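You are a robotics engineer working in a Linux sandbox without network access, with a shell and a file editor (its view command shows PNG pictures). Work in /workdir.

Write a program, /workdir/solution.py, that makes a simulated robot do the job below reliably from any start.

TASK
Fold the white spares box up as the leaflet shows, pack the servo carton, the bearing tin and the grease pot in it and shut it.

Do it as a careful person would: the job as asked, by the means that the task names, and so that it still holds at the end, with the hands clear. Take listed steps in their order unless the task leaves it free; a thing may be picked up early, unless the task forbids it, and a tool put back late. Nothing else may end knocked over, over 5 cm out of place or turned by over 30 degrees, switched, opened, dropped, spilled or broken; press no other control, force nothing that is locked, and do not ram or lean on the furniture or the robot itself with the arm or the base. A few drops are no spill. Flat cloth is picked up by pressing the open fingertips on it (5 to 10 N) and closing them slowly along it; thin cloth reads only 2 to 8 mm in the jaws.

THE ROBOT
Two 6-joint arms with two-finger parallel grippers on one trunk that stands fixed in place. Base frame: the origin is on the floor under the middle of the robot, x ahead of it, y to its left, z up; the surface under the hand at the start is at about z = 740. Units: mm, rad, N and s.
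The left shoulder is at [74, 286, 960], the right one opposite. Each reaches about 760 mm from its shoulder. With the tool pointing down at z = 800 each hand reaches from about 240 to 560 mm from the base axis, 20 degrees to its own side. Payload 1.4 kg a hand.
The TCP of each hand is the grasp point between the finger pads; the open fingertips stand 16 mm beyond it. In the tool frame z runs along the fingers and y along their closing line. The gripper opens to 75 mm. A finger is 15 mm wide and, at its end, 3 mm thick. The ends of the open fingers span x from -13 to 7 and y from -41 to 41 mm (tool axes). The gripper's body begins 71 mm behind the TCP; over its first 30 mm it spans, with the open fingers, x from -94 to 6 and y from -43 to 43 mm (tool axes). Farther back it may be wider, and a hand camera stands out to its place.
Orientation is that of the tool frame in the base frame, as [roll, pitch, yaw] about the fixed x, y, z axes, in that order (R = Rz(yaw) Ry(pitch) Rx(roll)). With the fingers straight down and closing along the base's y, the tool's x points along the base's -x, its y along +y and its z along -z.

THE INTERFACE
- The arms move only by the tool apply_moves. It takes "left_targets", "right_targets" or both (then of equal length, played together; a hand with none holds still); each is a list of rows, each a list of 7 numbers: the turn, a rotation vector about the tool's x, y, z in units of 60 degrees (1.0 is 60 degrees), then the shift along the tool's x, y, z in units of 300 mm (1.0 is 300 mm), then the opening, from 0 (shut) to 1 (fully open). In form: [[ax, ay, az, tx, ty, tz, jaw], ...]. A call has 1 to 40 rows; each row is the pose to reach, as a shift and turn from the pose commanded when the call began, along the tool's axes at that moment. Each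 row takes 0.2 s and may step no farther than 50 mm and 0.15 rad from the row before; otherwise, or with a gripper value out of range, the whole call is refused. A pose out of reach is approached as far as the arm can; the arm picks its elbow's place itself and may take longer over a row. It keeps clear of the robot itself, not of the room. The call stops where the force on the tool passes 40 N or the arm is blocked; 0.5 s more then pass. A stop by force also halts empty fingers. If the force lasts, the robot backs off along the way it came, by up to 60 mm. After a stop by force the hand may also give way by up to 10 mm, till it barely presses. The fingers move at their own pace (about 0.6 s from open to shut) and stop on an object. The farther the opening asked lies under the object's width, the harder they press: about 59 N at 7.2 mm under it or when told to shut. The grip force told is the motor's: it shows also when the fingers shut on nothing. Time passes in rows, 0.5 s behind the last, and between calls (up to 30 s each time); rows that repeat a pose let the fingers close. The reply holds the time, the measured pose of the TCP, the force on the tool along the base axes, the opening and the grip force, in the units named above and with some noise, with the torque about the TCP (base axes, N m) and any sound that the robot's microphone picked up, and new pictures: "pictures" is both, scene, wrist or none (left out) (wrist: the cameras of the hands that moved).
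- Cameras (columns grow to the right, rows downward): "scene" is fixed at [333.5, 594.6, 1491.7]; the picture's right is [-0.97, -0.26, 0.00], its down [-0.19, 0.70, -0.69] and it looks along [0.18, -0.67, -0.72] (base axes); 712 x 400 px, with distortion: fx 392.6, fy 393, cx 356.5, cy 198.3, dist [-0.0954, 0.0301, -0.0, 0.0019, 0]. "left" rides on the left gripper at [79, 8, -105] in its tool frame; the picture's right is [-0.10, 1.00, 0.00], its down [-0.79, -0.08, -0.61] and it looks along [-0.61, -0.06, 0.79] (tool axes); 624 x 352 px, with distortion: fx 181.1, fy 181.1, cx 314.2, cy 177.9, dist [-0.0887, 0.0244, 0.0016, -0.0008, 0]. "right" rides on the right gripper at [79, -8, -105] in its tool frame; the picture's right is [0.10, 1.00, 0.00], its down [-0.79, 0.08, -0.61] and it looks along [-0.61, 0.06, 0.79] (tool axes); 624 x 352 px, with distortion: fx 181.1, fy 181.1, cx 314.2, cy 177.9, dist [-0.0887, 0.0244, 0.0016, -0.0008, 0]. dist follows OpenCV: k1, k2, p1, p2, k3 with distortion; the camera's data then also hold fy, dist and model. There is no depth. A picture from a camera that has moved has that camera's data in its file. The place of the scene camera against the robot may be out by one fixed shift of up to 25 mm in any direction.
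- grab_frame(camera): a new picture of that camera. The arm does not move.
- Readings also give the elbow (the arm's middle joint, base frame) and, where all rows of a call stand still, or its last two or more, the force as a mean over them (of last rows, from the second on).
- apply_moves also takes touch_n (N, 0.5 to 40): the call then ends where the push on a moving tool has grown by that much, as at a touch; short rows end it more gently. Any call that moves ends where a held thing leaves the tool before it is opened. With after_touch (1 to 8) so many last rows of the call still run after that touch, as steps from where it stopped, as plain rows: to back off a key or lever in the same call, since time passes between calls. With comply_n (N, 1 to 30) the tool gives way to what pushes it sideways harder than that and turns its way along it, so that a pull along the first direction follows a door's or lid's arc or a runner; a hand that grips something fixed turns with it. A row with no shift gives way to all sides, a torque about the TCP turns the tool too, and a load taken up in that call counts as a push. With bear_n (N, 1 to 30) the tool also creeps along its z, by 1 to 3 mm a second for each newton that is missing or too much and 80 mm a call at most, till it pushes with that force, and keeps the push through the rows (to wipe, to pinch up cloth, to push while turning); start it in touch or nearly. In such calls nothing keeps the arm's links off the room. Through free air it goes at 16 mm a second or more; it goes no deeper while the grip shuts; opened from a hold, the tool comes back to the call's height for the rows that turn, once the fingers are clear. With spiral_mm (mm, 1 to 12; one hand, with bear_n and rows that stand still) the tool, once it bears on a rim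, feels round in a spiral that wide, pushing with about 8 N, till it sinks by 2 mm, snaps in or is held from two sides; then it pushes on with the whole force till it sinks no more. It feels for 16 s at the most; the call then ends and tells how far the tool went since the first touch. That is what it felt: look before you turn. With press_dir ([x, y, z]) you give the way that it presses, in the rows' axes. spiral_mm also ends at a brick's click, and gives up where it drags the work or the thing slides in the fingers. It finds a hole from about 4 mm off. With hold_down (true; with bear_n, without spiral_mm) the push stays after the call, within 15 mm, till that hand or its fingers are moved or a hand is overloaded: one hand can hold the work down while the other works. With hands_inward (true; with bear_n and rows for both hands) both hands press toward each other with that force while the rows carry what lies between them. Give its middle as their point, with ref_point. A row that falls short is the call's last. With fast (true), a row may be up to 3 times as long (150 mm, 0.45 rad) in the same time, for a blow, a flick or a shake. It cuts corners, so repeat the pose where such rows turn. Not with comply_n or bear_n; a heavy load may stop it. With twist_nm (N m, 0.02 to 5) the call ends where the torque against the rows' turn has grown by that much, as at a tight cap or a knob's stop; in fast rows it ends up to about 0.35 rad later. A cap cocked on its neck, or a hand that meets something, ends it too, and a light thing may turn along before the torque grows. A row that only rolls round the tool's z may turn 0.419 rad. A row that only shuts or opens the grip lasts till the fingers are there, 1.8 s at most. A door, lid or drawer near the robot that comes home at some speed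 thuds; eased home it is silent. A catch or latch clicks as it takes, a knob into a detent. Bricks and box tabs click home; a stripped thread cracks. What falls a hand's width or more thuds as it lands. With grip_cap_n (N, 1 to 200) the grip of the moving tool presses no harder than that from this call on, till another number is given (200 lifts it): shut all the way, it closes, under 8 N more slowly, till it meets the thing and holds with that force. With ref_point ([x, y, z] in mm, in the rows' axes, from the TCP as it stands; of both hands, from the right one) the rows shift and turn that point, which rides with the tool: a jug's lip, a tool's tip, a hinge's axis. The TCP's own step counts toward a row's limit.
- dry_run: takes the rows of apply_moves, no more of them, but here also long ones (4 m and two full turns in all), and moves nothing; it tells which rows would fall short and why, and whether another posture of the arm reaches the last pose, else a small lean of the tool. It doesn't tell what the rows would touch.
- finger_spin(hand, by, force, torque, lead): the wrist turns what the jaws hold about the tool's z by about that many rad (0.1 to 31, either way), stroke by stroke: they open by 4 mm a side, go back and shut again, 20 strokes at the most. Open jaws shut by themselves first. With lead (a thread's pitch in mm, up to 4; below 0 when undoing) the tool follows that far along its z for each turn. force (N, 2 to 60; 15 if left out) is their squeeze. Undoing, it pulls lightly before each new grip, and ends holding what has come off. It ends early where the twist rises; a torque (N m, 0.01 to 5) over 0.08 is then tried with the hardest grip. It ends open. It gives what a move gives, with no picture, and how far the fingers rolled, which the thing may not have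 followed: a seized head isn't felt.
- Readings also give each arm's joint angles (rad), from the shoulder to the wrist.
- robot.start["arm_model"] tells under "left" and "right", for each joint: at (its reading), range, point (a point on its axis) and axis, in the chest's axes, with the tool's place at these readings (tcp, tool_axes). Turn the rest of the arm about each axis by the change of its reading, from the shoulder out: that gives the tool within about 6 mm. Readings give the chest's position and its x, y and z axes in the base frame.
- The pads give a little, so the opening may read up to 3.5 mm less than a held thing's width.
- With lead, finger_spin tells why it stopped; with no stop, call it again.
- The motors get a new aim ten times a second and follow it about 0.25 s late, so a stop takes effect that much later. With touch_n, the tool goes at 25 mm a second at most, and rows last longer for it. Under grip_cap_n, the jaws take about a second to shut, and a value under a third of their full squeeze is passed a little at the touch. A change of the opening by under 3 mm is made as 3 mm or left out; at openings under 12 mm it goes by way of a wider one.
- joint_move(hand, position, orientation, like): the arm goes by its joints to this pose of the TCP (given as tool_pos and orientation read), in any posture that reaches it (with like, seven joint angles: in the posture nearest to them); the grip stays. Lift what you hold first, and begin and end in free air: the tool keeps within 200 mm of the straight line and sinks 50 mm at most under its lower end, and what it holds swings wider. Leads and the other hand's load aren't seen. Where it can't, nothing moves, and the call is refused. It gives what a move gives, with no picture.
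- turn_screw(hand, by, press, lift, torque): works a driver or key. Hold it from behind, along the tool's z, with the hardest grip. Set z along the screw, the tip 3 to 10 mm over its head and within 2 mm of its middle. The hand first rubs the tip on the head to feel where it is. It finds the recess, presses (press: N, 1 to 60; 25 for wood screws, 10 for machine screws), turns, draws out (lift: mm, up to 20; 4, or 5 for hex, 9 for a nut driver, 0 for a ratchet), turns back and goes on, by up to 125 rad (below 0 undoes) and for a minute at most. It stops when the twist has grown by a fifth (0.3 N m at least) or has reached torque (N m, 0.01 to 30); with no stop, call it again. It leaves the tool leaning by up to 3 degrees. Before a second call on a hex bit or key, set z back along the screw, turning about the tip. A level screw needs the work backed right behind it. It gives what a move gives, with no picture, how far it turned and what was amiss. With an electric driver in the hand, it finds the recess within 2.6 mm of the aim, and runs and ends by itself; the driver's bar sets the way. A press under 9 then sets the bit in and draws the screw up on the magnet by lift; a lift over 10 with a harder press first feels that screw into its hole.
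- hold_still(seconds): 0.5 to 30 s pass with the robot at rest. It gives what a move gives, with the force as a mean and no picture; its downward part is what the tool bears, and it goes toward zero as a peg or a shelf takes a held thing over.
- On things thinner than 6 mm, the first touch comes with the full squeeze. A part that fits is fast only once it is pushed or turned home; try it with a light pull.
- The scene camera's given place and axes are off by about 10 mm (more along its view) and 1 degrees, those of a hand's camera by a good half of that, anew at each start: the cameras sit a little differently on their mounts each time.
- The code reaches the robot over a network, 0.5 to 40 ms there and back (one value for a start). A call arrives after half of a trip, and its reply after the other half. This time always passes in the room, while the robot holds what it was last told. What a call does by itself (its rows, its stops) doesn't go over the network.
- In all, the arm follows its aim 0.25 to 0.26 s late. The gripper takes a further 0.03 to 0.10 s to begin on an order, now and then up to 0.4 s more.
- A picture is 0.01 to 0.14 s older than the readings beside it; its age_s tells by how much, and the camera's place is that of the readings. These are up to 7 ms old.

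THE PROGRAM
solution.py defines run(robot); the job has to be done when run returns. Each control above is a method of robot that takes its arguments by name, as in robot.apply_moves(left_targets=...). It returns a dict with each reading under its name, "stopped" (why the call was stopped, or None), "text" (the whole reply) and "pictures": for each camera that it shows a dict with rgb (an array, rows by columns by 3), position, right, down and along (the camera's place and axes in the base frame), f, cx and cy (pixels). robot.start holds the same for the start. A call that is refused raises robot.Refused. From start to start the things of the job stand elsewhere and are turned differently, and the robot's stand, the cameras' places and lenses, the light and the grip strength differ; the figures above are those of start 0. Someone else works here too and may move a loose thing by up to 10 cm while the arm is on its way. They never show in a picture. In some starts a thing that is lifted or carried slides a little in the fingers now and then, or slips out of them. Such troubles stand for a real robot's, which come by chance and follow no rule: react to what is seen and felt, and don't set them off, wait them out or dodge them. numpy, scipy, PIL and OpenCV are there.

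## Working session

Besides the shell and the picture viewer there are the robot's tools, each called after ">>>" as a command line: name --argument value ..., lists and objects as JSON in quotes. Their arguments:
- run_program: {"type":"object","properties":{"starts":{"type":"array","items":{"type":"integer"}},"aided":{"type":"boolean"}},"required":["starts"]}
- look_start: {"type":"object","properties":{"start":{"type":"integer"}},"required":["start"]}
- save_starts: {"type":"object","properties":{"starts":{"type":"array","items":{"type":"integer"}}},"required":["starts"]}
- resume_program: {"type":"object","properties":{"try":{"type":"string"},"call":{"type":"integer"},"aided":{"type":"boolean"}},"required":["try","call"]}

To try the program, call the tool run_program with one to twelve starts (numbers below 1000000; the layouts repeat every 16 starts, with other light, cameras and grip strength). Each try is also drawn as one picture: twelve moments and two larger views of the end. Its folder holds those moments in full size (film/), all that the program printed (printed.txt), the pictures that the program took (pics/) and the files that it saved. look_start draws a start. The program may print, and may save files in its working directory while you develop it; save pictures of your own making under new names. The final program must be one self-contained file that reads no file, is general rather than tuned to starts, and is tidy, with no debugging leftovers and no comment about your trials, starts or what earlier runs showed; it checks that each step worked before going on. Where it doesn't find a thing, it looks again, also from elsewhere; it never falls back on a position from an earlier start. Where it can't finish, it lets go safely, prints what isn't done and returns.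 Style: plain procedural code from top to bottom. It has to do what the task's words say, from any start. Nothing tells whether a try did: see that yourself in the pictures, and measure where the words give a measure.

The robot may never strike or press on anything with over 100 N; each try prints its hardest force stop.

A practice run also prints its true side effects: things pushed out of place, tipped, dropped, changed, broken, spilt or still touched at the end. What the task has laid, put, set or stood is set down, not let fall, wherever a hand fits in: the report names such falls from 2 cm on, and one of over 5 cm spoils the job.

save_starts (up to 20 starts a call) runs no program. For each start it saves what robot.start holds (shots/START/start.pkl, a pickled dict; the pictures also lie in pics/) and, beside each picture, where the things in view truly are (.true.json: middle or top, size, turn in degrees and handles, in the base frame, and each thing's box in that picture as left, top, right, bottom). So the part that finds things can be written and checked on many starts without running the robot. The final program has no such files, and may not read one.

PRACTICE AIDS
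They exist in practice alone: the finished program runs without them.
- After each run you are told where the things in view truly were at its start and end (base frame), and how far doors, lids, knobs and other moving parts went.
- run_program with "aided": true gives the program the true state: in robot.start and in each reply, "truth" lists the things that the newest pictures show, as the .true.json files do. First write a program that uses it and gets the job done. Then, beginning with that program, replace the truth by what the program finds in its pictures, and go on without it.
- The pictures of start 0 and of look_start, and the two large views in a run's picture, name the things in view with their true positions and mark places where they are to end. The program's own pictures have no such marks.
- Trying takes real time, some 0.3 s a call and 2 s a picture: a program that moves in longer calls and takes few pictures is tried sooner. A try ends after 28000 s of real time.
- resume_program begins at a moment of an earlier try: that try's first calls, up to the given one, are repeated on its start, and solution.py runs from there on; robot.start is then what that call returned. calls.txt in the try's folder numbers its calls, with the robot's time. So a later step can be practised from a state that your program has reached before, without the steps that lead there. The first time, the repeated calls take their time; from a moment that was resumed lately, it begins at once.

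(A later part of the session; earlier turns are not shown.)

>>> run_program --starts '[2,3,4,5,9,10,13,15]' --aided true

```text
start 2: the program ran to its end; ended at 1266 s after 810 calls; force stops 3, the hardest at 40 N; side effects: none; picture: runs/066_start2/film.png
truly, at the start (base frame, mm): white spares box middle [468.0, 12.0, 741.0], turned -21.0 degrees; servo carton middle [484.0, -246.0, 750.0], turned -7.0 degrees; white spares box inside top [468.0, 13.0, 743.0], turned -21.0 degrees; bearing tin middle [387.0, -313.0, 749.0], turned 52.0 degrees; grease pot middle [383.0, -173.0, 750.0], turned -117.0 degrees; white spares box inner wall middle [413.0, -135.0, 741.0], turned to -0.0 degrees (shut 90.0, open 0.0); white spares box wall top middle [423.0, -109.0, 741.0], turned to -0.0 degrees (shut 90.0, open 0.0); white spares box left side middle [358.0, 53.0, 741.0], turned to 0.0 degrees (shut 90.0, open 0.0); white spares box front wall middle [433.0, -82.0, 741.0], turned to -0.0 degrees (shut 90.0, open 0.0); white spares box left front ear middle [323.0, -41.0, 741.0], turned to -0.0 degrees (shut 90.0, open 0.0); white spares box left back ear middle [393.0, 146.0, 741.0], turned to 0.0 degrees (shut 90.0, open 0.0); white spares box right front ear middle [542.0, -123.0, 741.0], turned to -0.0 degrees (shut 90.0, open 0.0); white spares box back wall middle [503.0, 105.0, 741.0], turned to -0.0 degrees (shut 90.0, open 0.0); white spares box left lid wing middle [438.0, 234.0, 741.0], turned to 0.0 degrees (shut 90.0, open 0.0); white spares box right side middle [578.0, -29.0, 741.0], turned to 0.0 degrees (shut 90.0, open 0.0); white spares box lid middle [536.0, 194.0, 741.0], turned to 0.0 degrees (shut 90.0, open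 0.0)
truly, at the end (base frame, mm): white spares box middle [417.0, -12.0, 741.0], turned -91.0 degrees; servo carton middle [426.0, -66.0, 753.0], turned 0.0 degrees; white spares box inside top [418.0, -12.0, 743.0], turned -91.0 degrees; grease pot middle [389.0, -20.0, 753.0], turned -157.0 degrees; white spares box right lid wing middle [423.0, -100.0, 813.0], turned to 87.5 degrees (shut 90.0, open 0.0); white spares box left lid wing middle [426.0, 76.0, 813.0], turned to 87.2 degrees (shut 90.0, open 0.0); white spares box right side middle [416.0, -104.0, 767.0], turned to 89.6 degrees (shut 90.0, open 0.0); white spares box left side middle [418.0, 80.0, 767.0], turned to 89.2 degrees (shut 90.0, open 0.0); white spares box lid flap middle [370.0, -11.0, 843.0], turned to 99.2 degrees (shut 90.0, open 0.0); white spares box lid middle [437.0, -12.0, 828.0], turned to 65.4 degrees (shut 90.0, open 0.0); white spares box wall top middle [346.0, -11.0, 793.0], turned to 81.7 degrees (shut 90.0, open 0.0); white spares box inner wall middle [350.0, -11.0, 768.0], turned to 97.4 degrees (shut 90.0, open 0.0); white spares box front wall middle [342.0, -11.0, 767.0], turned to 89.5 degrees (shut 90.0, open 0.0); white spares box back wall middle [494.0, -13.0, 767.0], turned to 83.7 degrees (shut 90.0, open 0.0); leaflet middle [832.0, 30.0, 873.0], turned -88.0 degrees
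truly, parts that move: white spares box inner wall turns from 90 (shut) to 0 (open) degrees: -0 at the start, -0.1 to 108.5 on the way, 97.4 at the end; white spares box wall top turns from 90 (shut) to 0 (open) degrees: -0 at the start, -0.1 to 97.3 on the way, 81.7 at the end; white spares box left side turns from 90 (shut) to 0 (open) degrees: 0 at the start, 0 to 139.7 on the way, 89.2 at the end; white spares box front wall turns from 90 (shut) to 0 (open) degrees: -0 at the start, -0.3 to 91.3 on the way, 89.5 at the end; white spares box left front ear turns from 90 (shut) to 0 (open) degrees: -0 at the start, -10.6 to 143.4 on the way, 89.6 at the end; white spares box left back ear turns from 90 (shut) to 0 (open) degrees: 0 at the start, -10.6 to 172 on the way, 89.3 at the end; white spares box right front ear turns from 90 (shut) to 0 (open) degrees: -0 at the start, -5.2 to 153.7 on the way, 89.6 at the end; white spares box back wall turns from 90 (shut) to 0 (open) degrees: -0 at the start, -0.1 to 89.6 on the way, 83.7 at the end

start 3: the program ran to its end; ended at 1182 s after 740 calls; force stops 0; side effects: none; picture: runs/066_start3/film.png
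truly, at the start (base frame, mm): white spares box middle [337.0, 188.0, 741.0], turned -174.0 degrees; servo carton middle [273.0, -190.0, 750.0], turned -175.0 degrees; white spares box inside top [337.0, 186.0, 743.0], turned -174.0 degrees; bearing tin middle [467.0, -204.0, 749.0], turned 70.0 degrees; grease pot middle [190.0, -85.0, 750.0], turned 11.0 degrees; white spares box lid flap middle [369.0, -94.0, 741.0], turned to 0.0 degrees (shut 90.0, open 0.0); white spares box right lid wing middle [253.0, -20.0, 741.0], turned to 0.0 degrees (shut 90.0, open 0.0); white spares box lid middle [358.0, -5.0, 741.0], turned to 0.0 degrees (shut 90.0, open 0.0); white spares box back wall middle [348.0, 89.0, 741.0], turned to -0.0 degrees (shut 90.0, open 0.0); white spares box right side middle [220.0, 175.0, 741.0], turned to 0.0 degrees (shut 90.0, open 0.0); white spares box right back ear middle [231.0, 76.0, 741.0], turned to 0.0 degrees (shut 90.0, open 0.0); white spares box front wall middle [325.0, 287.0, 741.0], turned to -0.0 degrees (shut 90.0, open 0.0); white spares box right front ear middle [209.0, 274.0, 741.0], turned to -0.0 degrees (shut 90.0, open 0.0); white spares box left side middle [453.0, 201.0, 741.0], turned to 0.0 degrees (shut 90.0, open 0.0); white spares box left lid wing middle [464.0, 4.0, 741.0], turned to 0.0 degrees (shut 90.0, open 0.0); white spares box wall top middle [322.0, 316.0, 741.0], turned to -0.0 degrees (shut 90.0, open 0.0)
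truly, at the end (base frame, mm): white spares box left side middle [436.0, 103.0, 767.0], turned to 89.6 degrees (shut 90.0, open 0.0); white spares box left lid wing middle [439.0, 99.0, 769.0], turned to 87.9 degrees (shut 90.0, open 0.0); white spares box right side middle [452.0, -80.0, 767.0], turned to 89.6 degrees (shut 90.0, open 0.0); white spares box wall top middle [373.0, 5.0, 793.0], turned to 82.1 degrees (shut 90.0, open 0.0); white spares box lid middle [448.0, 12.0, 789.0], turned to 92.6 degrees (shut 90.0, open 0.0); white spares box inner wall middle [377.0, 6.0, 768.0], turned to 97.0 degrees (shut 90.0, open 0.0); white spares box front wall middle [370.0, 5.0, 767.0], turned to 89.5 degrees (shut 90.0, open 0.0); white spares box lid flap middle [384.0, 6.0, 765.0], turned to 99.1 degrees (shut 90.0, open 0.0); leaflet middle [645.0, 117.0, 873.0], turned -88.0 degrees; taped cardboard box middle [710.0, -320.0, 800.0], turned -94.0 degrees; white spares box back wall middle [517.0, 18.0, 767.0], turned to 90.4 degrees (shut 90.0, open 0.0)
truly, parts that move: white spares box lid flap turns from 90 (shut) to 0 (open) degrees: 0 at the start, 0 to 169.5 on the way, 99.1 at the end; white spares box right lid wing turns from 90 (shut) to 0 (open) degrees: 0 at the start, -0.3 to 97.4 on the way, 87.9 at the end; white spares box lid turns from 90 (shut) to 0 (open) degrees: 0 at the start, -0.3 to 92.6 on the way, 92.6 at the end; white spares box back wall turns from 90 (shut) to 0 (open) degrees: -0 at the start, -0.1 to 90.4 on the way, 90.4 at the end; white spares box right side turns from 90 (shut) to 0 (open) degrees: 0 at the start, 0 to 145.1 on the way, 89.6 at the end; white spares box right back ear turns from 90 (shut) to 0 (open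) degrees: 0 at the start, -24.7 to 172 on the way, 90 at the end; white spares box front wall turns from 90 (shut) to 0 (open) degrees: -0 at the start, -1.6 to 90.6 on the way, 89.5 at the end; white spares box right front ear turns from 90 (shut) to 0 (open) degrees: -0 at the start, -24.7 to 146.8 on the way, 89.6 at the end

start 4: the program ran to its end; ended at 1081 s after 656 calls; force stops 1, the hardest at 40 N; side effects: none; picture: runs/066_start4/film.png
truly, at the start (base frame, mm): white spares box middle [416.0, 1.0, 741.0], turned -23.0 degrees; servo carton middle [466.0, -213.0, 750.0], turned 54.0 degrees; white spares box inside top [417.0, 2.0, 743.0], turned -23.0 degrees; bearing tin middle [552.0, -212.0, 749.0], turned 73.0 degrees; grease pot middle [347.0, -228.0, 750.0], turned -85.0 degrees; white spares box left side middle [309.0, 47.0, 741.0], turned to 0.0 degrees (shut 90.0, open 0.0); white spares box left front ear middle [269.0, -45.0, 741.0], turned to -0.0 degrees (shut 90.0, open 0.0); white spares box left back ear middle [348.0, 138.0, 741.0], turned to 0.0 degrees (shut 90.0, open 0.0); white spares box front wall middle [377.0, -91.0, 741.0], turned to -0.0 degrees (shut 90.0, open 0.0); white spares box wall top middle [365.0, -117.0, 741.0], turned to -0.0 degrees (shut 90.0, open 0.0); white spares box back wall middle [456.0, 92.0, 741.0], turned to -0.0 degrees (shut 90.0, open 0.0); white spares box inner wall middle [354.0, -143.0, 741.0], turned to -0.0 degrees (shut 90.0, open 0.0); white spares box left lid wing middle [397.0, 224.0, 741.0], turned to 0.0 degrees (shut 90.0, open 0.0); white spares box lid middle [493.0, 179.0, 741.0], turned to 0.0 degrees (shut 90.0, open 0.0); white spares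 box right front ear middle [484.0, -137.0, 741.0], turned to -0.0 degrees (shut 90.0, open 0.0); white spares box right side middle [524.0, -46.0, 741.0], turned to 0.0 degrees (shut 90.0, open 0.0)
truly, at the end (base frame, mm): white spares box right side middle [416.0, -98.0, 767.0], turned to 90.1 degrees (shut 90.0, open 0.0); white spares box left side middle [416.0, 85.0, 767.0], turned to 90.1 degrees (shut 90.0, open 0.0); white spares box left lid wing middle [418.0, 81.0, 769.0], turned to 88.0 degrees (shut 90.0, open 0.0); white spares box wall top middle [345.0, -6.0, 793.0], turned to 82.5 degrees (shut 90.0, open 0.0); white spares box inner wall middle [348.0, -6.0, 768.0], turned to 96.7 degrees (shut 90.0, open 0.0); white spares box front wall middle [341.0, -6.0, 767.0], turned to 89.5 degrees (shut 90.0, open 0.0); white spares box lid flap middle [357.0, -6.0, 764.0], turned to 101.2 degrees (shut 90.0, open 0.0); white spares box lid middle [420.0, -6.0, 789.0], turned to 92.4 degrees (shut 90.0, open 0.0); white spares box back wall middle [489.0, -6.0, 767.0], turned to 90.8 degrees (shut 90.0, open 0.0)
truly, parts that move: white spares box left side turns from 90 (shut) to 0 (open) degrees: 0 at the start, 0 to 139 on the way, 90.1 at the end; white spares box left front ear turns from 90 (shut) to 0 (open) degrees: -0 at the start, -9.2 to 146.5 on the way, 89.6 at the end; white spares box left back ear turns from 90 (shut) to 0 (open) degrees: 0 at the start, -9.2 to 172 on the way, 99.4 at the end; white spares box front wall turns from 90 (shut) to 0 (open) degrees: -0 at the start, -0.3 to 90.5 on the way, 89.5 at the end; white spares box wall top turns from 90 (shut) to 0 (open) degrees: -0 at the start, -0.3 to 96.5 on the way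, 82.5 at the end; white spares box back wall turns from 90 (shut) to 0 (open) degrees: -0 at the start, -0.1 to 90.8 on the way, 90.8 at the end; white spares box inner wall turns from 90 (shut) to 0 (open) degrees: -0 at the start, -0 to 107.6 on the way, 96.7 at the end; white spares box left lid wing turns from 90 (shut) to 0 (open) degrees: 0 at the start, 0 to 92.6 on the way, 88 at the end

start 5: the program ran to its end; ended at 1174 s after 725 calls; force stops 0; side effects: none; picture: runs/066_start5/film.png
truly, at the start (base frame, mm): white spares box middle [463.0, -22.0, 741.0], turned 15.0 degrees; servo carton middle [343.0, -262.0, 750.0], turned -127.0 degrees; white spares box inside top [463.0, -21.0, 743.0], turned 15.0 degrees; bearing tin middle [455.0, -310.0, 749.0], turned 76.0 degrees; grease pot middle [309.0, -180.0, 750.0], turned -172.0 degrees; white spares box left back ear middle [325.0, 44.0, 741.0], turned to 0.0 degrees (shut 90.0, open 0.0); white spares box left front ear middle [376.0, -149.0, 741.0], turned to -0.0 degrees (shut 90.0, open 0.0); white spares box left side middle [350.0, -52.0, 741.0], turned to 0.0 degrees (shut 90.0, open 0.0); white spares box left lid wing middle [310.0, 141.0, 741.0], turned to 0.0 degrees (shut 90.0, open 0.0); white spares box inner wall middle [504.0, -174.0, 741.0], turned to -0.0 degrees (shut 90.0, open 0.0); white spares box wall top middle [496.0, -147.0, 741.0], turned to -0.0 degrees (shut 90.0, open 0.0); white spares box back wall middle [437.0, 74.0, 741.0], turned to -0.0 degrees (shut 90.0, open 0.0); white spares box front wall middle [489.0, -119.0, 741.0], turned to -0.0 degrees (shut 90.0, open 0.0); white spares box lid middle [413.0, 165.0, 741.0],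 turned to 0.0 degrees (shut 90.0, open 0.0); white spares box lid flap middle [390.0, 252.0, 741.0], turned to 0.0 degrees (shut 90.0, open 0.0); white spares box right front ear middle [602.0, -89.0, 741.0], turned to -0.0 degrees (shut 90.0, open 0.0)
truly, at the end (base frame, mm): white spares box middle [423.0, 1.0, 741.0], turned -94.0 degrees; white spares box right side middle [417.0, -90.0, 767.0], turned to 90.0 degrees (shut 90.0, open 0.0); white spares box left side middle [429.0, 93.0, 767.0], turned to 90.1 degrees (shut 90.0, open 0.0); white spares box left lid wing middle [431.0, 89.0, 769.0], turned to 88.0 degrees (shut 90.0, open 0.0); white spares box wall top middle [352.0, 6.0, 793.0], turned to 81.8 degrees (shut 90.0, open 0.0); white spares box front wall middle [349.0, 6.0, 767.0], turned to 89.5 degrees (shut 90.0, open 0.0); white spares box inner wall middle [356.0, 6.0, 768.0], turned to 97.3 degrees (shut 90.0, open 0.0); white spares box lid flap middle [364.0, 5.0, 764.0], turned to 100.9 degrees (shut 90.0, open 0.0); white spares box lid middle [428.0, 1.0, 789.0], turned to 92.4 degrees (shut 90.0, open 0.0); white spares box back wall middle [497.0, -3.0, 767.0], turned to 90.7 degrees (shut 90.0, open 0.0)
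truly, parts that move: white spares box left back ear turns from 90 (shut) to 0 (open) degrees: 0 at the start, -6.8 to 172 on the way, 99.3 at the end; white spares box left front ear turns from 90 (shut) to 0 (open) degrees: -0 at the start, -6.8 to 145.5 on the way, 89.6 at the end; white spares box left side turns from 90 (shut) to 0 (open) degrees: 0 at the start, 0 to 137.9 on the way, 90.1 at the end; white spares box left lid wing turns from 90 (shut) to 0 (open) degrees: 0 at the start, 0 to 98.2 on the way, 88 at the end; white spares box inner wall turns from 90 (shut) to 0 (open) degrees: -0 at the start, -0 to 110.2 on the way, 97.3 at the end; white spares box wall top turns from 90 (shut) to 0 (open) degrees: -0 at the start, -0.1 to 96.9 on the way, 81.8 at the end; white spares box back wall turns from 90 (shut) to 0 (open) degrees: -0 at the start, -0.4 to 90.7 on the way, 90.7 at the end; white spares box front wall turns from 90 (shut) to 0 (open) degrees: -0 at the start, -2.1 to 91.4 on the way, 89.5 at the end

start 9: the program ran to its end; ended at 1294 s after 791 calls; force stops 0; side effects: none; picture: runs/066_start9/film.png
truly, at the start (base frame, mm): white spares box middle [446.0, 177.0, 741.0], turned -11.0 degrees; servo carton middle [516.0, -150.0, 750.0], turned 79.0 degrees; white spares box inside top [447.0, 179.0, 743.0], turned -11.0 degrees; bearing tin middle [404.0, -118.0, 749.0], turned -38.0 degrees; grease pot middle [314.0, -112.0, 750.0], turned -77.0 degrees; white spares box left front ear middle [312.0, 102.0, 741.0], turned to -0.0 degrees (shut 90.0, open 0.0); white spares box left side middle [331.0, 201.0, 741.0], turned to 0.0 degrees (shut 90.0, open 0.0); white spares box inner wall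 middle [415.0, 23.0, 741.0], turned to -0.0 degrees (shut 90.0, open 0.0); white spares box front wall middle [427.0, 80.0, 741.0], turned to -0.0 degrees (shut 90.0, open 0.0); white spares box wall top middle [421.0, 51.0, 741.0], turned to -0.0 degrees (shut 90.0, open 0.0); white spares box left back ear middle [351.0, 298.0, 741.0], turned to 0.0 degrees (shut 90.0, open 0.0); white spares box back wall middle [466.0, 275.0, 741.0], turned to -0.0 degrees (shut 90.0, open 0.0); white spares box right front ear middle [541.0, 56.0, 741.0], turned to -0.0 degrees (shut 90.0, open 0.0); white spares box right side middle [561.0, 154.0, 741.0], turned to 0.0 degrees (shut 90.0, open 0.0); white spares box left lid wing middle [381.0, 392.0, 741.0], turned to 0.0 degrees (shut 90.0, open 0.0); white spares box lid middle [485.0, 368.0, 741.0], turned to 0.0 degrees (shut 90.0, open 0.0)
truly, at the end (base frame, mm): white spares box middle [441.0, -5.0, 741.0], turned -101.0 degrees; grease pot middle [416.0, -8.0, 753.0], turned -139.0 degrees; white spares box left lid wing middle [461.0, 81.0, 795.0], turned to 87.4 degrees (shut 90.0, open 0.0); white spares box right lid wing middle [428.0, -91.0, 795.0], turned to 87.4 degrees (shut 90.0, open 0.0); white spares box left side middle [459.0, 86.0, 767.0], turned to 89.1 degrees (shut 90.0, open 0.0); white spares box right side middle [424.0, -95.0, 767.0], turned to 89.1 degrees (shut 90.0, open 0.0); white spares box lid flap middle [382.0, 7.0, 813.0], turned to 90.5 degrees (shut 90.0, open 0.0); white spares box lid middle [453.0, -7.0, 813.0], turned to 77.0 degrees (shut 90.0, open 0.0); white spares box wall top middle [372.0, 9.0, 793.0], turned to 90.0 degrees (shut 90.0, open 0.0); white spares box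 front wall middle [368.0, 10.0, 767.0], turned to 89.4 degrees (shut 90.0, open 0.0); white spares box back wall middle [516.0, -19.0, 767.0], turned to 85.9 degrees (shut 90.0, open 0.0); leaflet middle [724.0, 125.0, 873.0], turned -93.0 degrees
truly, parts that move: white spares box left front ear turns from 90 (shut) to 0 (open) degrees: -0 at the start, -11.9 to 143.1 on the way, 89.6 at the end; white spares box left side turns from 90 (shut) to 0 (open) degrees: 0 at the start, 0 to 140.3 on the way, 89.1 at the end; white spares box inner wall turns from 90 (shut) to 0 (open) degrees: -0 at the start, -0.1 to 108.1 on the way, 89.2 at the end; white spares box front wall turns from 90 (shut) to 0 (open) degrees: -0 at the start, -2.9 to 90.5 on the way, 89.4 at the end; white spares box wall top turns from 90 (shut) to 0 (open) degrees: -0 at the start, -0.1 to 97.2 on the way, 90 at the end; white spares box left back ear turns from 90 (shut) to 0 (open) degrees: 0 at the start, -11.9 to 172 on the way, 89.3 at the end; white spares box back wall turns from 90 (shut) to 0 (open) degrees: -0 at the start, -0.1 to 89.9 on the way, 85.9 at the end; white spares box right front ear turns from 90 (shut) to 0 (open) degrees: -0 at the start, -5.5 to 146.7 on the way, 89.6 at the end

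start 10: the program ran to its end; ended at 997 s after 665 calls; force stops 1, the hardest at 40 N; side effects: none; picture: runs/066_start10/film.png
truly, at the start (base frame, mm): white spares box middle [320.0, 136.0, 741.0], turned 31.0 degrees; servo carton middle [342.0, -252.0, 750.0], turned -135.0 degrees; white spares box inside top [320.0, 138.0, 743.0], turned 31.0 degrees; bearing tin middle [257.0, -127.0, 749.0], turned -80.0 degrees; grease pot middle [465.0, -140.0, 750.0], turned -166.0 degrees; white spares box front wall middle [372.0, 51.0, 741.0], turned to -0.0 degrees (shut 90.0, open 0.0); white spares box left side middle [220.0, 76.0, 741.0], turned to 0.0 degrees (shut 90.0, open 0.0); white spares box wall top middle [387.0, 27.0, 741.0], turned to -0.0 degrees (shut 90.0, open 0.0); white spares box back wall middle [269.0, 222.0, 741.0], turned to -0.0 degrees (shut 90.0, open 0.0); white spares box left front ear middle [272.0, -10.0, 741.0], turned to -0.0 degrees (shut 90.0, open 0.0); white spares box right side middle [421.0, 197.0, 741.0], turned to -0.0 degrees (shut 90.0, open 0.0); white spares box inner wall middle [402.0, 2.0, 741.0], turned to -0.0 degrees (shut 90.0, open 0.0); white spares box left back ear middle [169.0, 160.0, 741.0], turned to 0.0 degrees (shut 90.0, open 0.0); white spares box right front ear middle [472.0, 112.0, 741.0], turned to -0.0 degrees (shut 90.0, open 0.0); white spares box right back ear middle [369.0, 282.0, 741.0], turned to 0.0 degrees (shut 90.0, open 0.0); white spares box lid middle [219.0, 302.0, 741.0], turned to -0.0 degrees (shut 90.0, open 0.0)
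truly, at the end (base frame, mm): white spares box middle [455.0, -91.0, 741.0], turned 22.0 degrees; servo carton middle [350.0, -318.0, 750.0], turned 176.0 degrees; white spares box inside top [455.0, -89.0, 743.0], turned 22.0 degrees; bearing tin middle [429.0, -330.0, 749.0], turned -155.0 degrees; grease pot middle [535.0, -274.0, 750.0], turned 175.0 degrees; white spares box inner wall middle [486.0, -168.0, 798.0], turned to 72.4 degrees (shut 90.0, open 0.0); white spares box wall top middle [494.0, -190.0, 785.0], turned to 33.8 degrees (shut 90.0, open 0.0); white spares box left front ear middle [422.0, -184.0, 769.0], turned to 83.5 degrees (shut 90.0, open 0.0); white spares box front wall middle [488.0, -175.0, 762.0], turned to 51.6 degrees (shut 90.0, open 0.0); white spares box lid middle [384.0, 90.0, 742.0], turned to -0.2 degrees (shut 90.0, open 0.0); white spares box left back ear middle [367.0, -46.0, 769.0], turned to 82.7 degrees (shut 90.0, open 0.0); white spares box left lid wing middle [284.0, 54.0, 742.0], turned to 0.2 degrees (shut 90.0, open 0.0); white spares box back wall middle [419.0, 2.0, 742.0], turned to 0.1 degrees (shut 90.0, open 0.0); white spares box right front ear middle [544.0, -136.0, 770.0], turned to 81.9 degrees (shut 90.0, open 0.0); white spares box right back ear middle [489.0, 10.0, 770.0], turned to 66.6 degrees (shut 90.0, open 0.0); white spares box lid flap middle [351.0, 173.0, 742.0], turned to 1.3 degrees (shut 90.0, open 0.0)
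truly, parts that move: white spares box front wall turns from 90 (shut) to 0 (open) degrees: -0 at the start, -1.4 to 90.9 on the way, 51.6 at the end; white spares box left side turns from 90 (shut) to 0 (open) degrees: 0 at the start, 0 to 143.2 on the way, 87.5 at the end; white spares box wall top turns from 90 (shut) to 0 (open) degrees: -0 at the start, -0.1 to 61.9 on the way, 33.8 at the end; white spares box back wall turns from 90 (shut) to 0 (open) degrees: -0 at the start, -0.1 to 0.2 on the way, 0.1 at the end; white spares box left front ear turns from 90 (shut) to 0 (open) degrees: -0 at the start, -19.5 to 147.1 on the way, 83.5 at the end; white spares box right side turns from 90 (shut) to 0 (open) degrees: -0 at the start, -0 to 139.7 on the way, 87.5 at the end; white spares box inner wall turns from 90 (shut) to 0 (open) degrees: -0 at the start, -0 to 121.8 on the way, 72.4 at the end; white spares box left back ear turns from 90 (shut) to 0 (open) degrees: 0 at the start, -19.4 to 164.3 on the way, 82.7 at the end

start 13: the program ran to its end; ended at 1244 s after 760 calls; force stops 0; side effects: none; picture: runs/066_start13/film.png
truly, at the start (base frame, mm): white spares box middle [455.0, 145.0, 741.0], turned 32.0 degrees; servo carton middle [309.0, -126.0, 750.0], turned 170.0 degrees; white spares box inside top [454.0, 146.0, 743.0], turned 32.0 degrees; bearing tin middle [441.0, -116.0, 749.0], turned -53.0 degrees; grease pot middle [563.0, -260.0, 750.0], turned -136.0 degrees; white spares box left side middle [356.0, 82.0, 741.0], turned to 0.0 degrees (shut 90.0, open 0.0); white spares box left back ear middle [303.0, 166.0, 741.0], turned to 0.0 degrees (shut 90.0, open 0.0); white spares box back wall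 middle [401.0, 229.0, 741.0], turned to -0.0 degrees (shut 90.0, open 0.0); white spares box left front ear middle [409.0, -2.0, 741.0], turned to -0.0 degrees (shut 90.0, open 0.0); white spares box left lid wing middle [259.0, 254.0, 741.0], turned to 0.0 degrees (shut 90.0, open 0.0); white spares box front wall middle [508.0, 61.0, 741.0], turned to -0.0 degrees (shut 90.0, open 0.0); white spares box lid middle [350.0, 309.0, 741.0], turned to -0.0 degrees (shut 90.0, open 0.0); white spares box wall top middle [524.0, 36.0, 741.0], turned to -0.0 degrees (shut 90.0, open 0.0); white spares box inner wall middle [539.0, 12.0, 741.0], turned to -0.0 degrees (shut 90.0, open 0.0); white spares box right side middle [553.0, 208.0, 741.0], turned to 0.0 degrees (shut 90.0, open 0.0); white spares box right back ear middle [500.0, 291.0, 741.0], turned to 0.0 degrees (shut 90.0, open 0.0)
truly, at the end (base frame, mm): white spares box right side middle [423.0, -98.0, 767.0], turned to 89.3 degrees (shut 90.0, open 0.0); white spares box right lid wing middle [425.0, -94.0, 773.0], turned to 87.8 degrees (shut 90.0, open 0.0); white spares box left side middle [438.0, 85.0, 767.0], turned to 89.3 degrees (shut 90.0, open 0.0); white spares box left lid wing middle [439.0, 81.0, 773.0], turned to 87.8 degrees (shut 90.0, open 0.0); white spares box wall top middle [360.0, 0.0, 793.0], turned to 81.9 degrees (shut 90.0, open 0.0); white spares box front wall middle [356.0, 0.0, 767.0], turned to 89.5 degrees (shut 90.0, open 0.0); white spares box inner wall middle [363.0, -1.0, 768.0], turned to 97.2 degrees (shut 90.0, open 0.0); white spares box lid flap middle [371.0, -1.0, 771.0], turned to 101.4 degrees (shut 90.0, open 0.0); white spares box lid middle [435.0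, -7.0, 792.0], turned to 89.8 degrees (shut 90.0, open 0.0); white spares box back wall middle [504.0, -12.0, 767.0], turned to 90.6 degrees (shut 90.0, open 0.0)
truly, parts that move: white spares box left side turns from 90 (shut) to 0 (open) degrees: 0 at the start, 0 to 140.8 on the way, 89.3 at the end; white spares box left back ear turns from 90 (shut) to 0 (open) degrees: 0 at the start, -12.8 to 172 on the way, 94 at the end; white spares box back wall turns from 90 (shut) to 0 (open) degrees: -0 at the start, -0.2 to 90.6 on the way, 90.6 at the end; white spares box left front ear turns from 90 (shut) to 0 (open) degrees: -0 at the start, -12.8 to 145.1 on the way, 89.6 at the end; white spares box left lid wing turns from 90 (shut) to 0 (open) degrees: 0 at the start, 0 to 96.6 on the way, 87.8 at the end; white spares box front wall turns from 90 (shut) to 0 (open) degrees: -0 at the start, -0.8 to 90.9 on the way, 89.5 at the end; white spares box lid turns from 90 (shut) to 0 (open) degrees: -0 at the start, -0.4 to 89.8 on the way, 89.8 at the end; white spares box wall top turns from 90 (shut) to 0 (open) degrees: -0 at the start, -0.1 to 93.3 on the way, 81.9 at the end

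start 15: the program ran to its end; ended at 1237 s after 766 calls; force stops 0; side effects: none; picture: runs/066_start15/film.png
truly, at the start (base frame, mm): white spares box middle [308.0, 181.0, 741.0], turned 18.0 degrees; servo carton middle [425.0, -84.0, 750.0], turned 88.0 degrees; white spares box inside top [307.0, 183.0, 743.0], turned 18.0 degrees; bearing tin middle [365.0, -207.0, 749.0], turned 128.0 degrees; grease pot middle [451.0, -208.0, 750.0], turned 78.0 degrees; white spares box front wall middle [338.0, 86.0, 741.0], turned to -0.0 degrees (shut 90.0, open 0.0); white spares box wall top middle [347.0, 59.0, 741.0], turned to -0.0 degrees (shut 90.0, open 0.0); white spares box inner wall middle [356.0, 32.0, 741.0], turned to -0.0 degrees (shut 90.0, open 0.0); white spares box left front ear middle [227.0, 50.0, 741.0], turned to -0.0 degrees (shut 90.0, open 0.0); white spares box left side middle [196.0, 145.0, 741.0], turned to 0.0 degrees (shut 90.0, open 0.0); white spares box right front ear middle [450.0, 122.0, 741.0], turned to -0.0 degrees (shut 90.0, open 0.0); white spares box right side middle [419.0, 217.0, 741.0], turned to 0.0 degrees (shut 90.0, open 0.0); white spares box back wall middle [277.0, 276.0, 741.0], turned to -0.0 degrees (shut 90.0, open 0.0); white spares box left back ear middle [166.0, 239.0, 741.0], turned to 0.0 degrees (shut 90.0, open 0.0); white spares box right back ear middle [388.0, 311.0, 741.0], turned to 0.0 degrees (shut 90.0, open 0.0); white spares box lid middle [248.0, 366.0, 741.0], turned to -0.0 degrees (shut 90.0, open 0.0)
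truly, at the end (base frame, mm): white spares box middle [412.0, -10.0, 741.0], turned -92.0 degrees; servo carton middle [427.0, -62.0, 753.0], turned -3.0 degrees; white spares box inside top [413.0, -10.0, 743.0], turned -92.0 degrees; bearing tin middle [432.0, 24.0, 752.0], turned 108.0 degrees; grease pot middle [391.0, -15.0, 753.0], turned 61.0 degrees; white spares box left side middle [415.0, 82.0, 767.0], turned to 88.9 degrees (shut 90.0, open 0.0); white spares box right side middle [408.0, -102.0, 767.0], turned to 88.9 degrees (shut 90.0, open 0.0); white spares box left back ear middle [480.0, 51.0, 768.0], turned to 99.7 degrees (shut 90.0, open 0.0); white spares box left lid wing middle [577.0, 90.0, 828.0], turned to 0.2 degrees (shut 90.0, open 0.0); white spares box right back ear middle [475.0, -76.0, 768.0], turned to 99.3 degrees (shut 90.0, open 0.0); white spares box wall top middle [341.0, -7.0, 793.0], turned to 83.4 degrees (shut 90.0, open 0.0); white spares box right lid wing middle [569.0, -123.0, 828.0], turned to 0.3 degrees (shut 90.0, open 0.0); white spares box inner wall middle [345.0, -7.0, 768.0], turned to 95.8 degrees (shut 90.0, open 0.0); white spares box front wall middle [338.0, -7.0, 767.0], turned to 89.5 degrees (shut 90.0, open 0.0); leaflet middle [649.0, 170.0, 873.0], turned -91.0 degrees; white spares box lid middle [571.0, -16.0, 826.0], turned to 8.1 degrees (shut 90.0, open 0.0)
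truly, parts that move: white spares box front wall turns from 90 (shut) to 0 (open) degrees: -0 at the start, -0.3 to 90.5 on the way, 89.5 at the end; white spares box wall top turns from 90 (shut) to 0 (open) degrees: -0 at the start, -0.1 to 97.2 on the way, 83.4 at the end; white spares box inner wall turns from 90 (shut) to 0 (open) degrees: -0 at the start, -0.3 to 109.1 on the way, 95.8 at the end; white spares box left front ear turns from 90 (shut) to 0 (open) degrees: -0 at the start, -16.2 to 149 on the way, 89.6 at the end; white spares box left side turns from 90 (shut) to 0 (open) degrees: 0 at the start, 0 to 142 on the way, 88.9 at the end; white spares box right front ear turns from 90 (shut) to 0 (open) degrees: -0 at the start, -10.3 to 147.1 on the way, 89.6 at the end; white spares box right side turns from 90 (shut) to 0 (open) degrees: 0 at the start, 0 to 139.6 on the way, 88.9 at the end; white spares box back wall turns from 90 (shut) to 0 (open) degrees: -0 at the start, -0.1 to 45.6 on the way, 40 at the end
```

```bash
cd /workdir; ./s.py 66
```

```text
== start2 read foldsidewall13 {T:row 10 left hand: arm was blocked hand on something outsidefold_side, 1456, nip, 1394 } foldsidewall-12 {T:row 5 right hand: force on tool passed its limit at 40 N fold_side, 1456, nip, 1396 } liftedgefron2 foldears1 foldears-1 raisfron creatopfron rollfronlock2 presbackears slidbox raisbackwall2 layliddown foldflap2 {T:row 1 left hand: force on tool passed its limit at 40 N fold_flap, 1827, nip, 1396 } raislid2 {T:row 12 left hand: force on tool passed its limit at 40 N raise_lid, 1791, move, 382 } turnbox2 packpart {T:fingers did not get a wing shut_box, 1945, tuck_wings, 1893 ; t997 650/1106 err 2,-1,1 lid+4 B-15 W++10 VIS! ; T:fingers did not get a wing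 shut_box, 1945, tuck_wings, 1893 ; t1031 620/1085 err 2,-1,0 W-+12 lid+15 B-14 W++26 VIS! ; T:fingers did not get a wing shut_box, 1945, tuck_wings, 1893 } 8 obs EXC Trouble('could not shut the lid') [('job', 2075), ('pack_and_shut', 1997), ('persist', 1106)] minmatch 0.50 END wall 2516 clock 1266 B=83 BE+=89 flap=99 F=89 I=97 lid=65 T=81 W+=87
== start3 read foldsidewall16 {T:a move ended early: row 12 row 12: arm would meet robots body; short by 4.0 mm and 0.017 rad fold_side, 1458, hold, 1012 ; T:a move ended early: row 13 row 13: arm would meet robots body; short by 14.0 mm and 0.052 rad fold_side, 1458, hold, 1012 ; T:a move ended early: row 13 row 13: arm would meet robots body; short by 14.0 mm and 0.052 rad fold_side, 1458, hold, 1012 } slidboxback foldsidewall-12 liftedgefron2 foldears1 foldears-1 raisfron2 creatopfron rollfronlock presbackears slidbox raisbackwall2 layliddown foldflap2 raislid turnbox2 packpart shutlid3 {T:a move ended early: row 6 row 6: arm would meet robots body; short by 11.0 mm and 0.0 rad shut_box, 1945, tuck_wings, 1906 ; t1148 885/1225 err 0,-3,0 B+15 BE-+11 BE++8 VIS! } minmatch 0.55 END wall 2416 clock 1181 B=84 BE+=90 flap=99 F=89 I=97 lid=92 T=82 W+=87
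== start4 read {T:fingers did not get bearing tin put_aside, 1331, carry_part, 1291 } foldsidewall12 foldsidewall-13 {T:row 3 right hand: force on tool passed its limit at 40 N fold_side, 1456, nip, 1387 } liftedgefron2 foldears1 foldears-1 raisfron creatopfron rollfronlock2 presbackears slidbox raisbackwall layliddown foldflap2 raislid turnbox2 packpart shutlid3 {T:fingers did not get a wing shut_box, 1945, tuck_wings, 1893 ; t989 625/1086 err -1,0,0 lid+21 B-13 W+-12 VIS! } minmatch 0.53 END wall 2045 clock 1080 B=82 BE+=100 flap=101 F=89 I=96 lid=92 T=82 W+=88
== start5 read foldsidewall13 foldsidewall-12 liftedgefron2 foldears1 foldears-1 raisfron creatopfron rollfronlock2 presbackears slidbox raisbackwall layliddown foldflap2 raislid turnbox2 packpart {t915 604/1067 err -1,1,0 lid+12 B-8 VIS! } shutlid6 {T:fingers did not get a wing shut_box, 1945, tuck_wings, 1893 ; t947 599/1083 err 1,1,0 lid+19 W+-23 B-13 VIS! ; T:fingers did not get a wing shut_box, 1945, tuck_wings, 1893 ; t984 584/1078 err 1,0,0 lid+19 W+-11 B-11 W--5 VIS! ; t1040 635/1237 err 1,1,0 lid-28 W--12 VIS! ; T:fingers did not get a wing shut_box, 1945, tuck_wings, 1893 ; T:a move ended early: row 3 row 3: arm would meet robots body; short by 7.0 mm and 0.0 rad shut_box, 1945, tuck_wings, 1906 } minmatch 0.51 END wall 2422 clock 1173 B=85 BE+=99 flap=100 F=89 I=97 lid=92 T=81 W+=88
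== start9 read foldsidewall13 slidboxback foldsidewall-12 liftedgefron2 foldears1 foldears-1 raisfron creatopfron2 rollfronlock2 presbackears slidbox raisbackwall layliddown foldflap3 raislid turnbox2 packpart {t1049 655/1186 err 2,2,0 lid-19 W--30 W+-5 VIS! ; T:fingers did not get a wing shut_box, 1945, tuck_wings, 1893 ; T:a move ended early: row 4 row 4: arm would meet robots body; short by 9.0 mm and 0.0 rad shut_box, 1945, tuck_wings, 1906 } 8 obs EXC Trouble('could not shut the lid') [('job', 2075), ('pack_and_shut', 1997), ('persist', 1106)] minmatch 0.51 END wall 2627 clock 1294 B=85 BE+=89 flap=90 F=89 I=89 lid=77 T=90 W+=87
== start10 read foldsidewall12 slidboxback foldsidewall-14 {T:row 2 right hand: force on tool passed its limit at 40 N fold_side, 1456, nip, 1388 ; t212 559/676 err 0,-1,0 S-+16 VIS! ; t233 553/664 err 0,-1,0 S-+14 VIS! } liftedgefron2 foldears1 foldears-1 raisfron creatopfron2 {t492 545/987 err 0,-2,0 F+13 T+42 I-35 VIS! } {t652 637/972 err 0,0,-1 BE++12 FE--7 S+-7 VIS! ; T:inner wall did not go down lock_front, 1695, roll_front, 1650 ; t893 489/1000 err -2,0,0 F+32 I+51 VIS! } 10 obs EXC Trouble('could not roll the front over and lock it') [('job', 2075), ('fold_body', 1981), ('persist', 1106)] minmatch 0.49 END wall 1974 clock 997 B=0 BE+=66 flap=1 F=51 I=72 lid=0 T=33 W+=0
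== start13 read foldsidewall13 slidboxback foldsidewall-12 liftedgefron2 foldears1 foldears-1 raisfron creatopfron rollfronlock2 presbackears slidbox raisbackwall2 layliddown foldflap2 raislid turnbox2 packpart2 {T:fingers did not get bearing tin pack, 1367, carry_part, 1291 ; t977 608/1070 err -1,-1,0 lid+12 B-10 VIS! } shutlid7 {T:fingers did not get a wing shut_box, 1945, tuck_wings, 1893 ; t1010 596/1079 err 0,0,0 lid+15 W++3 B-11 VIS! ; T:fingers did not get a wing shut_box, 1945, tuck_wings, 1893 ; t1046 590/1078 err 0,-1,0 lid+15 W++5 B-12 VIS! ; T:fingers did not get a wing shut_box, 1945, tuck_wings, 1893 ; t1081 596/1079 err 0,-1,0 lid+7 W++15 B-12 W-+21 VIS! ; T:fingers did not get a wing shut_box, 1945, tuck_wings, 1893 ; t1116 604/1089 err 0,-1,0 lid+16 W+-11 B-12 W--5 VIS! ; T:fingers did not get a wing shut_box, 1945, tuck_wings, 1893 ; t1152 594/1084 err 0,-1,0 lid+14 W+-5 B-11 VIS! } minmatch 0.55 END wall 2414 clock 1244 B=82 BE+=93 flap=101 F=89 I=97 lid=89 T=81 W+=87
== start15 read {T:row 7 right hand: held thing left toolput_aside, 1331, carry_part, 1296 } foldsidewall12 slidboxback foldsidewall-12 liftedgefron2 foldears1 foldears-1 raisfron creatopfron rollfronlock3 presbackears slidbox raisbackwall layliddown foldflap2 raislid turnbox2 packpart {T:fingers did not get a wing shut_box, 1945, tuck_wings, 1893 ; t981 678/1081 err 1,1,0 lid+16 B-11 VIS! ; T:fingers did not get a wing shut_box, 1945, tuck_wings, 1893 ; t1018 681/1086 err 2,1,0 W+-29 lid+15 B-11 VIS! ; T:fingers did not get a wing shut_box, 1945, tuck_wings, 1893 } 8 obs EXC Trouble('could not shut the lid') [('job', 2075), ('pack_and_shut', 1997), ('persist', 1106)] minmatch 0.59 END wall 2390 clock 1237 B=40 BE+=99 flap=100 F=89 I=95 lid=8 T=83 W+=0
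```

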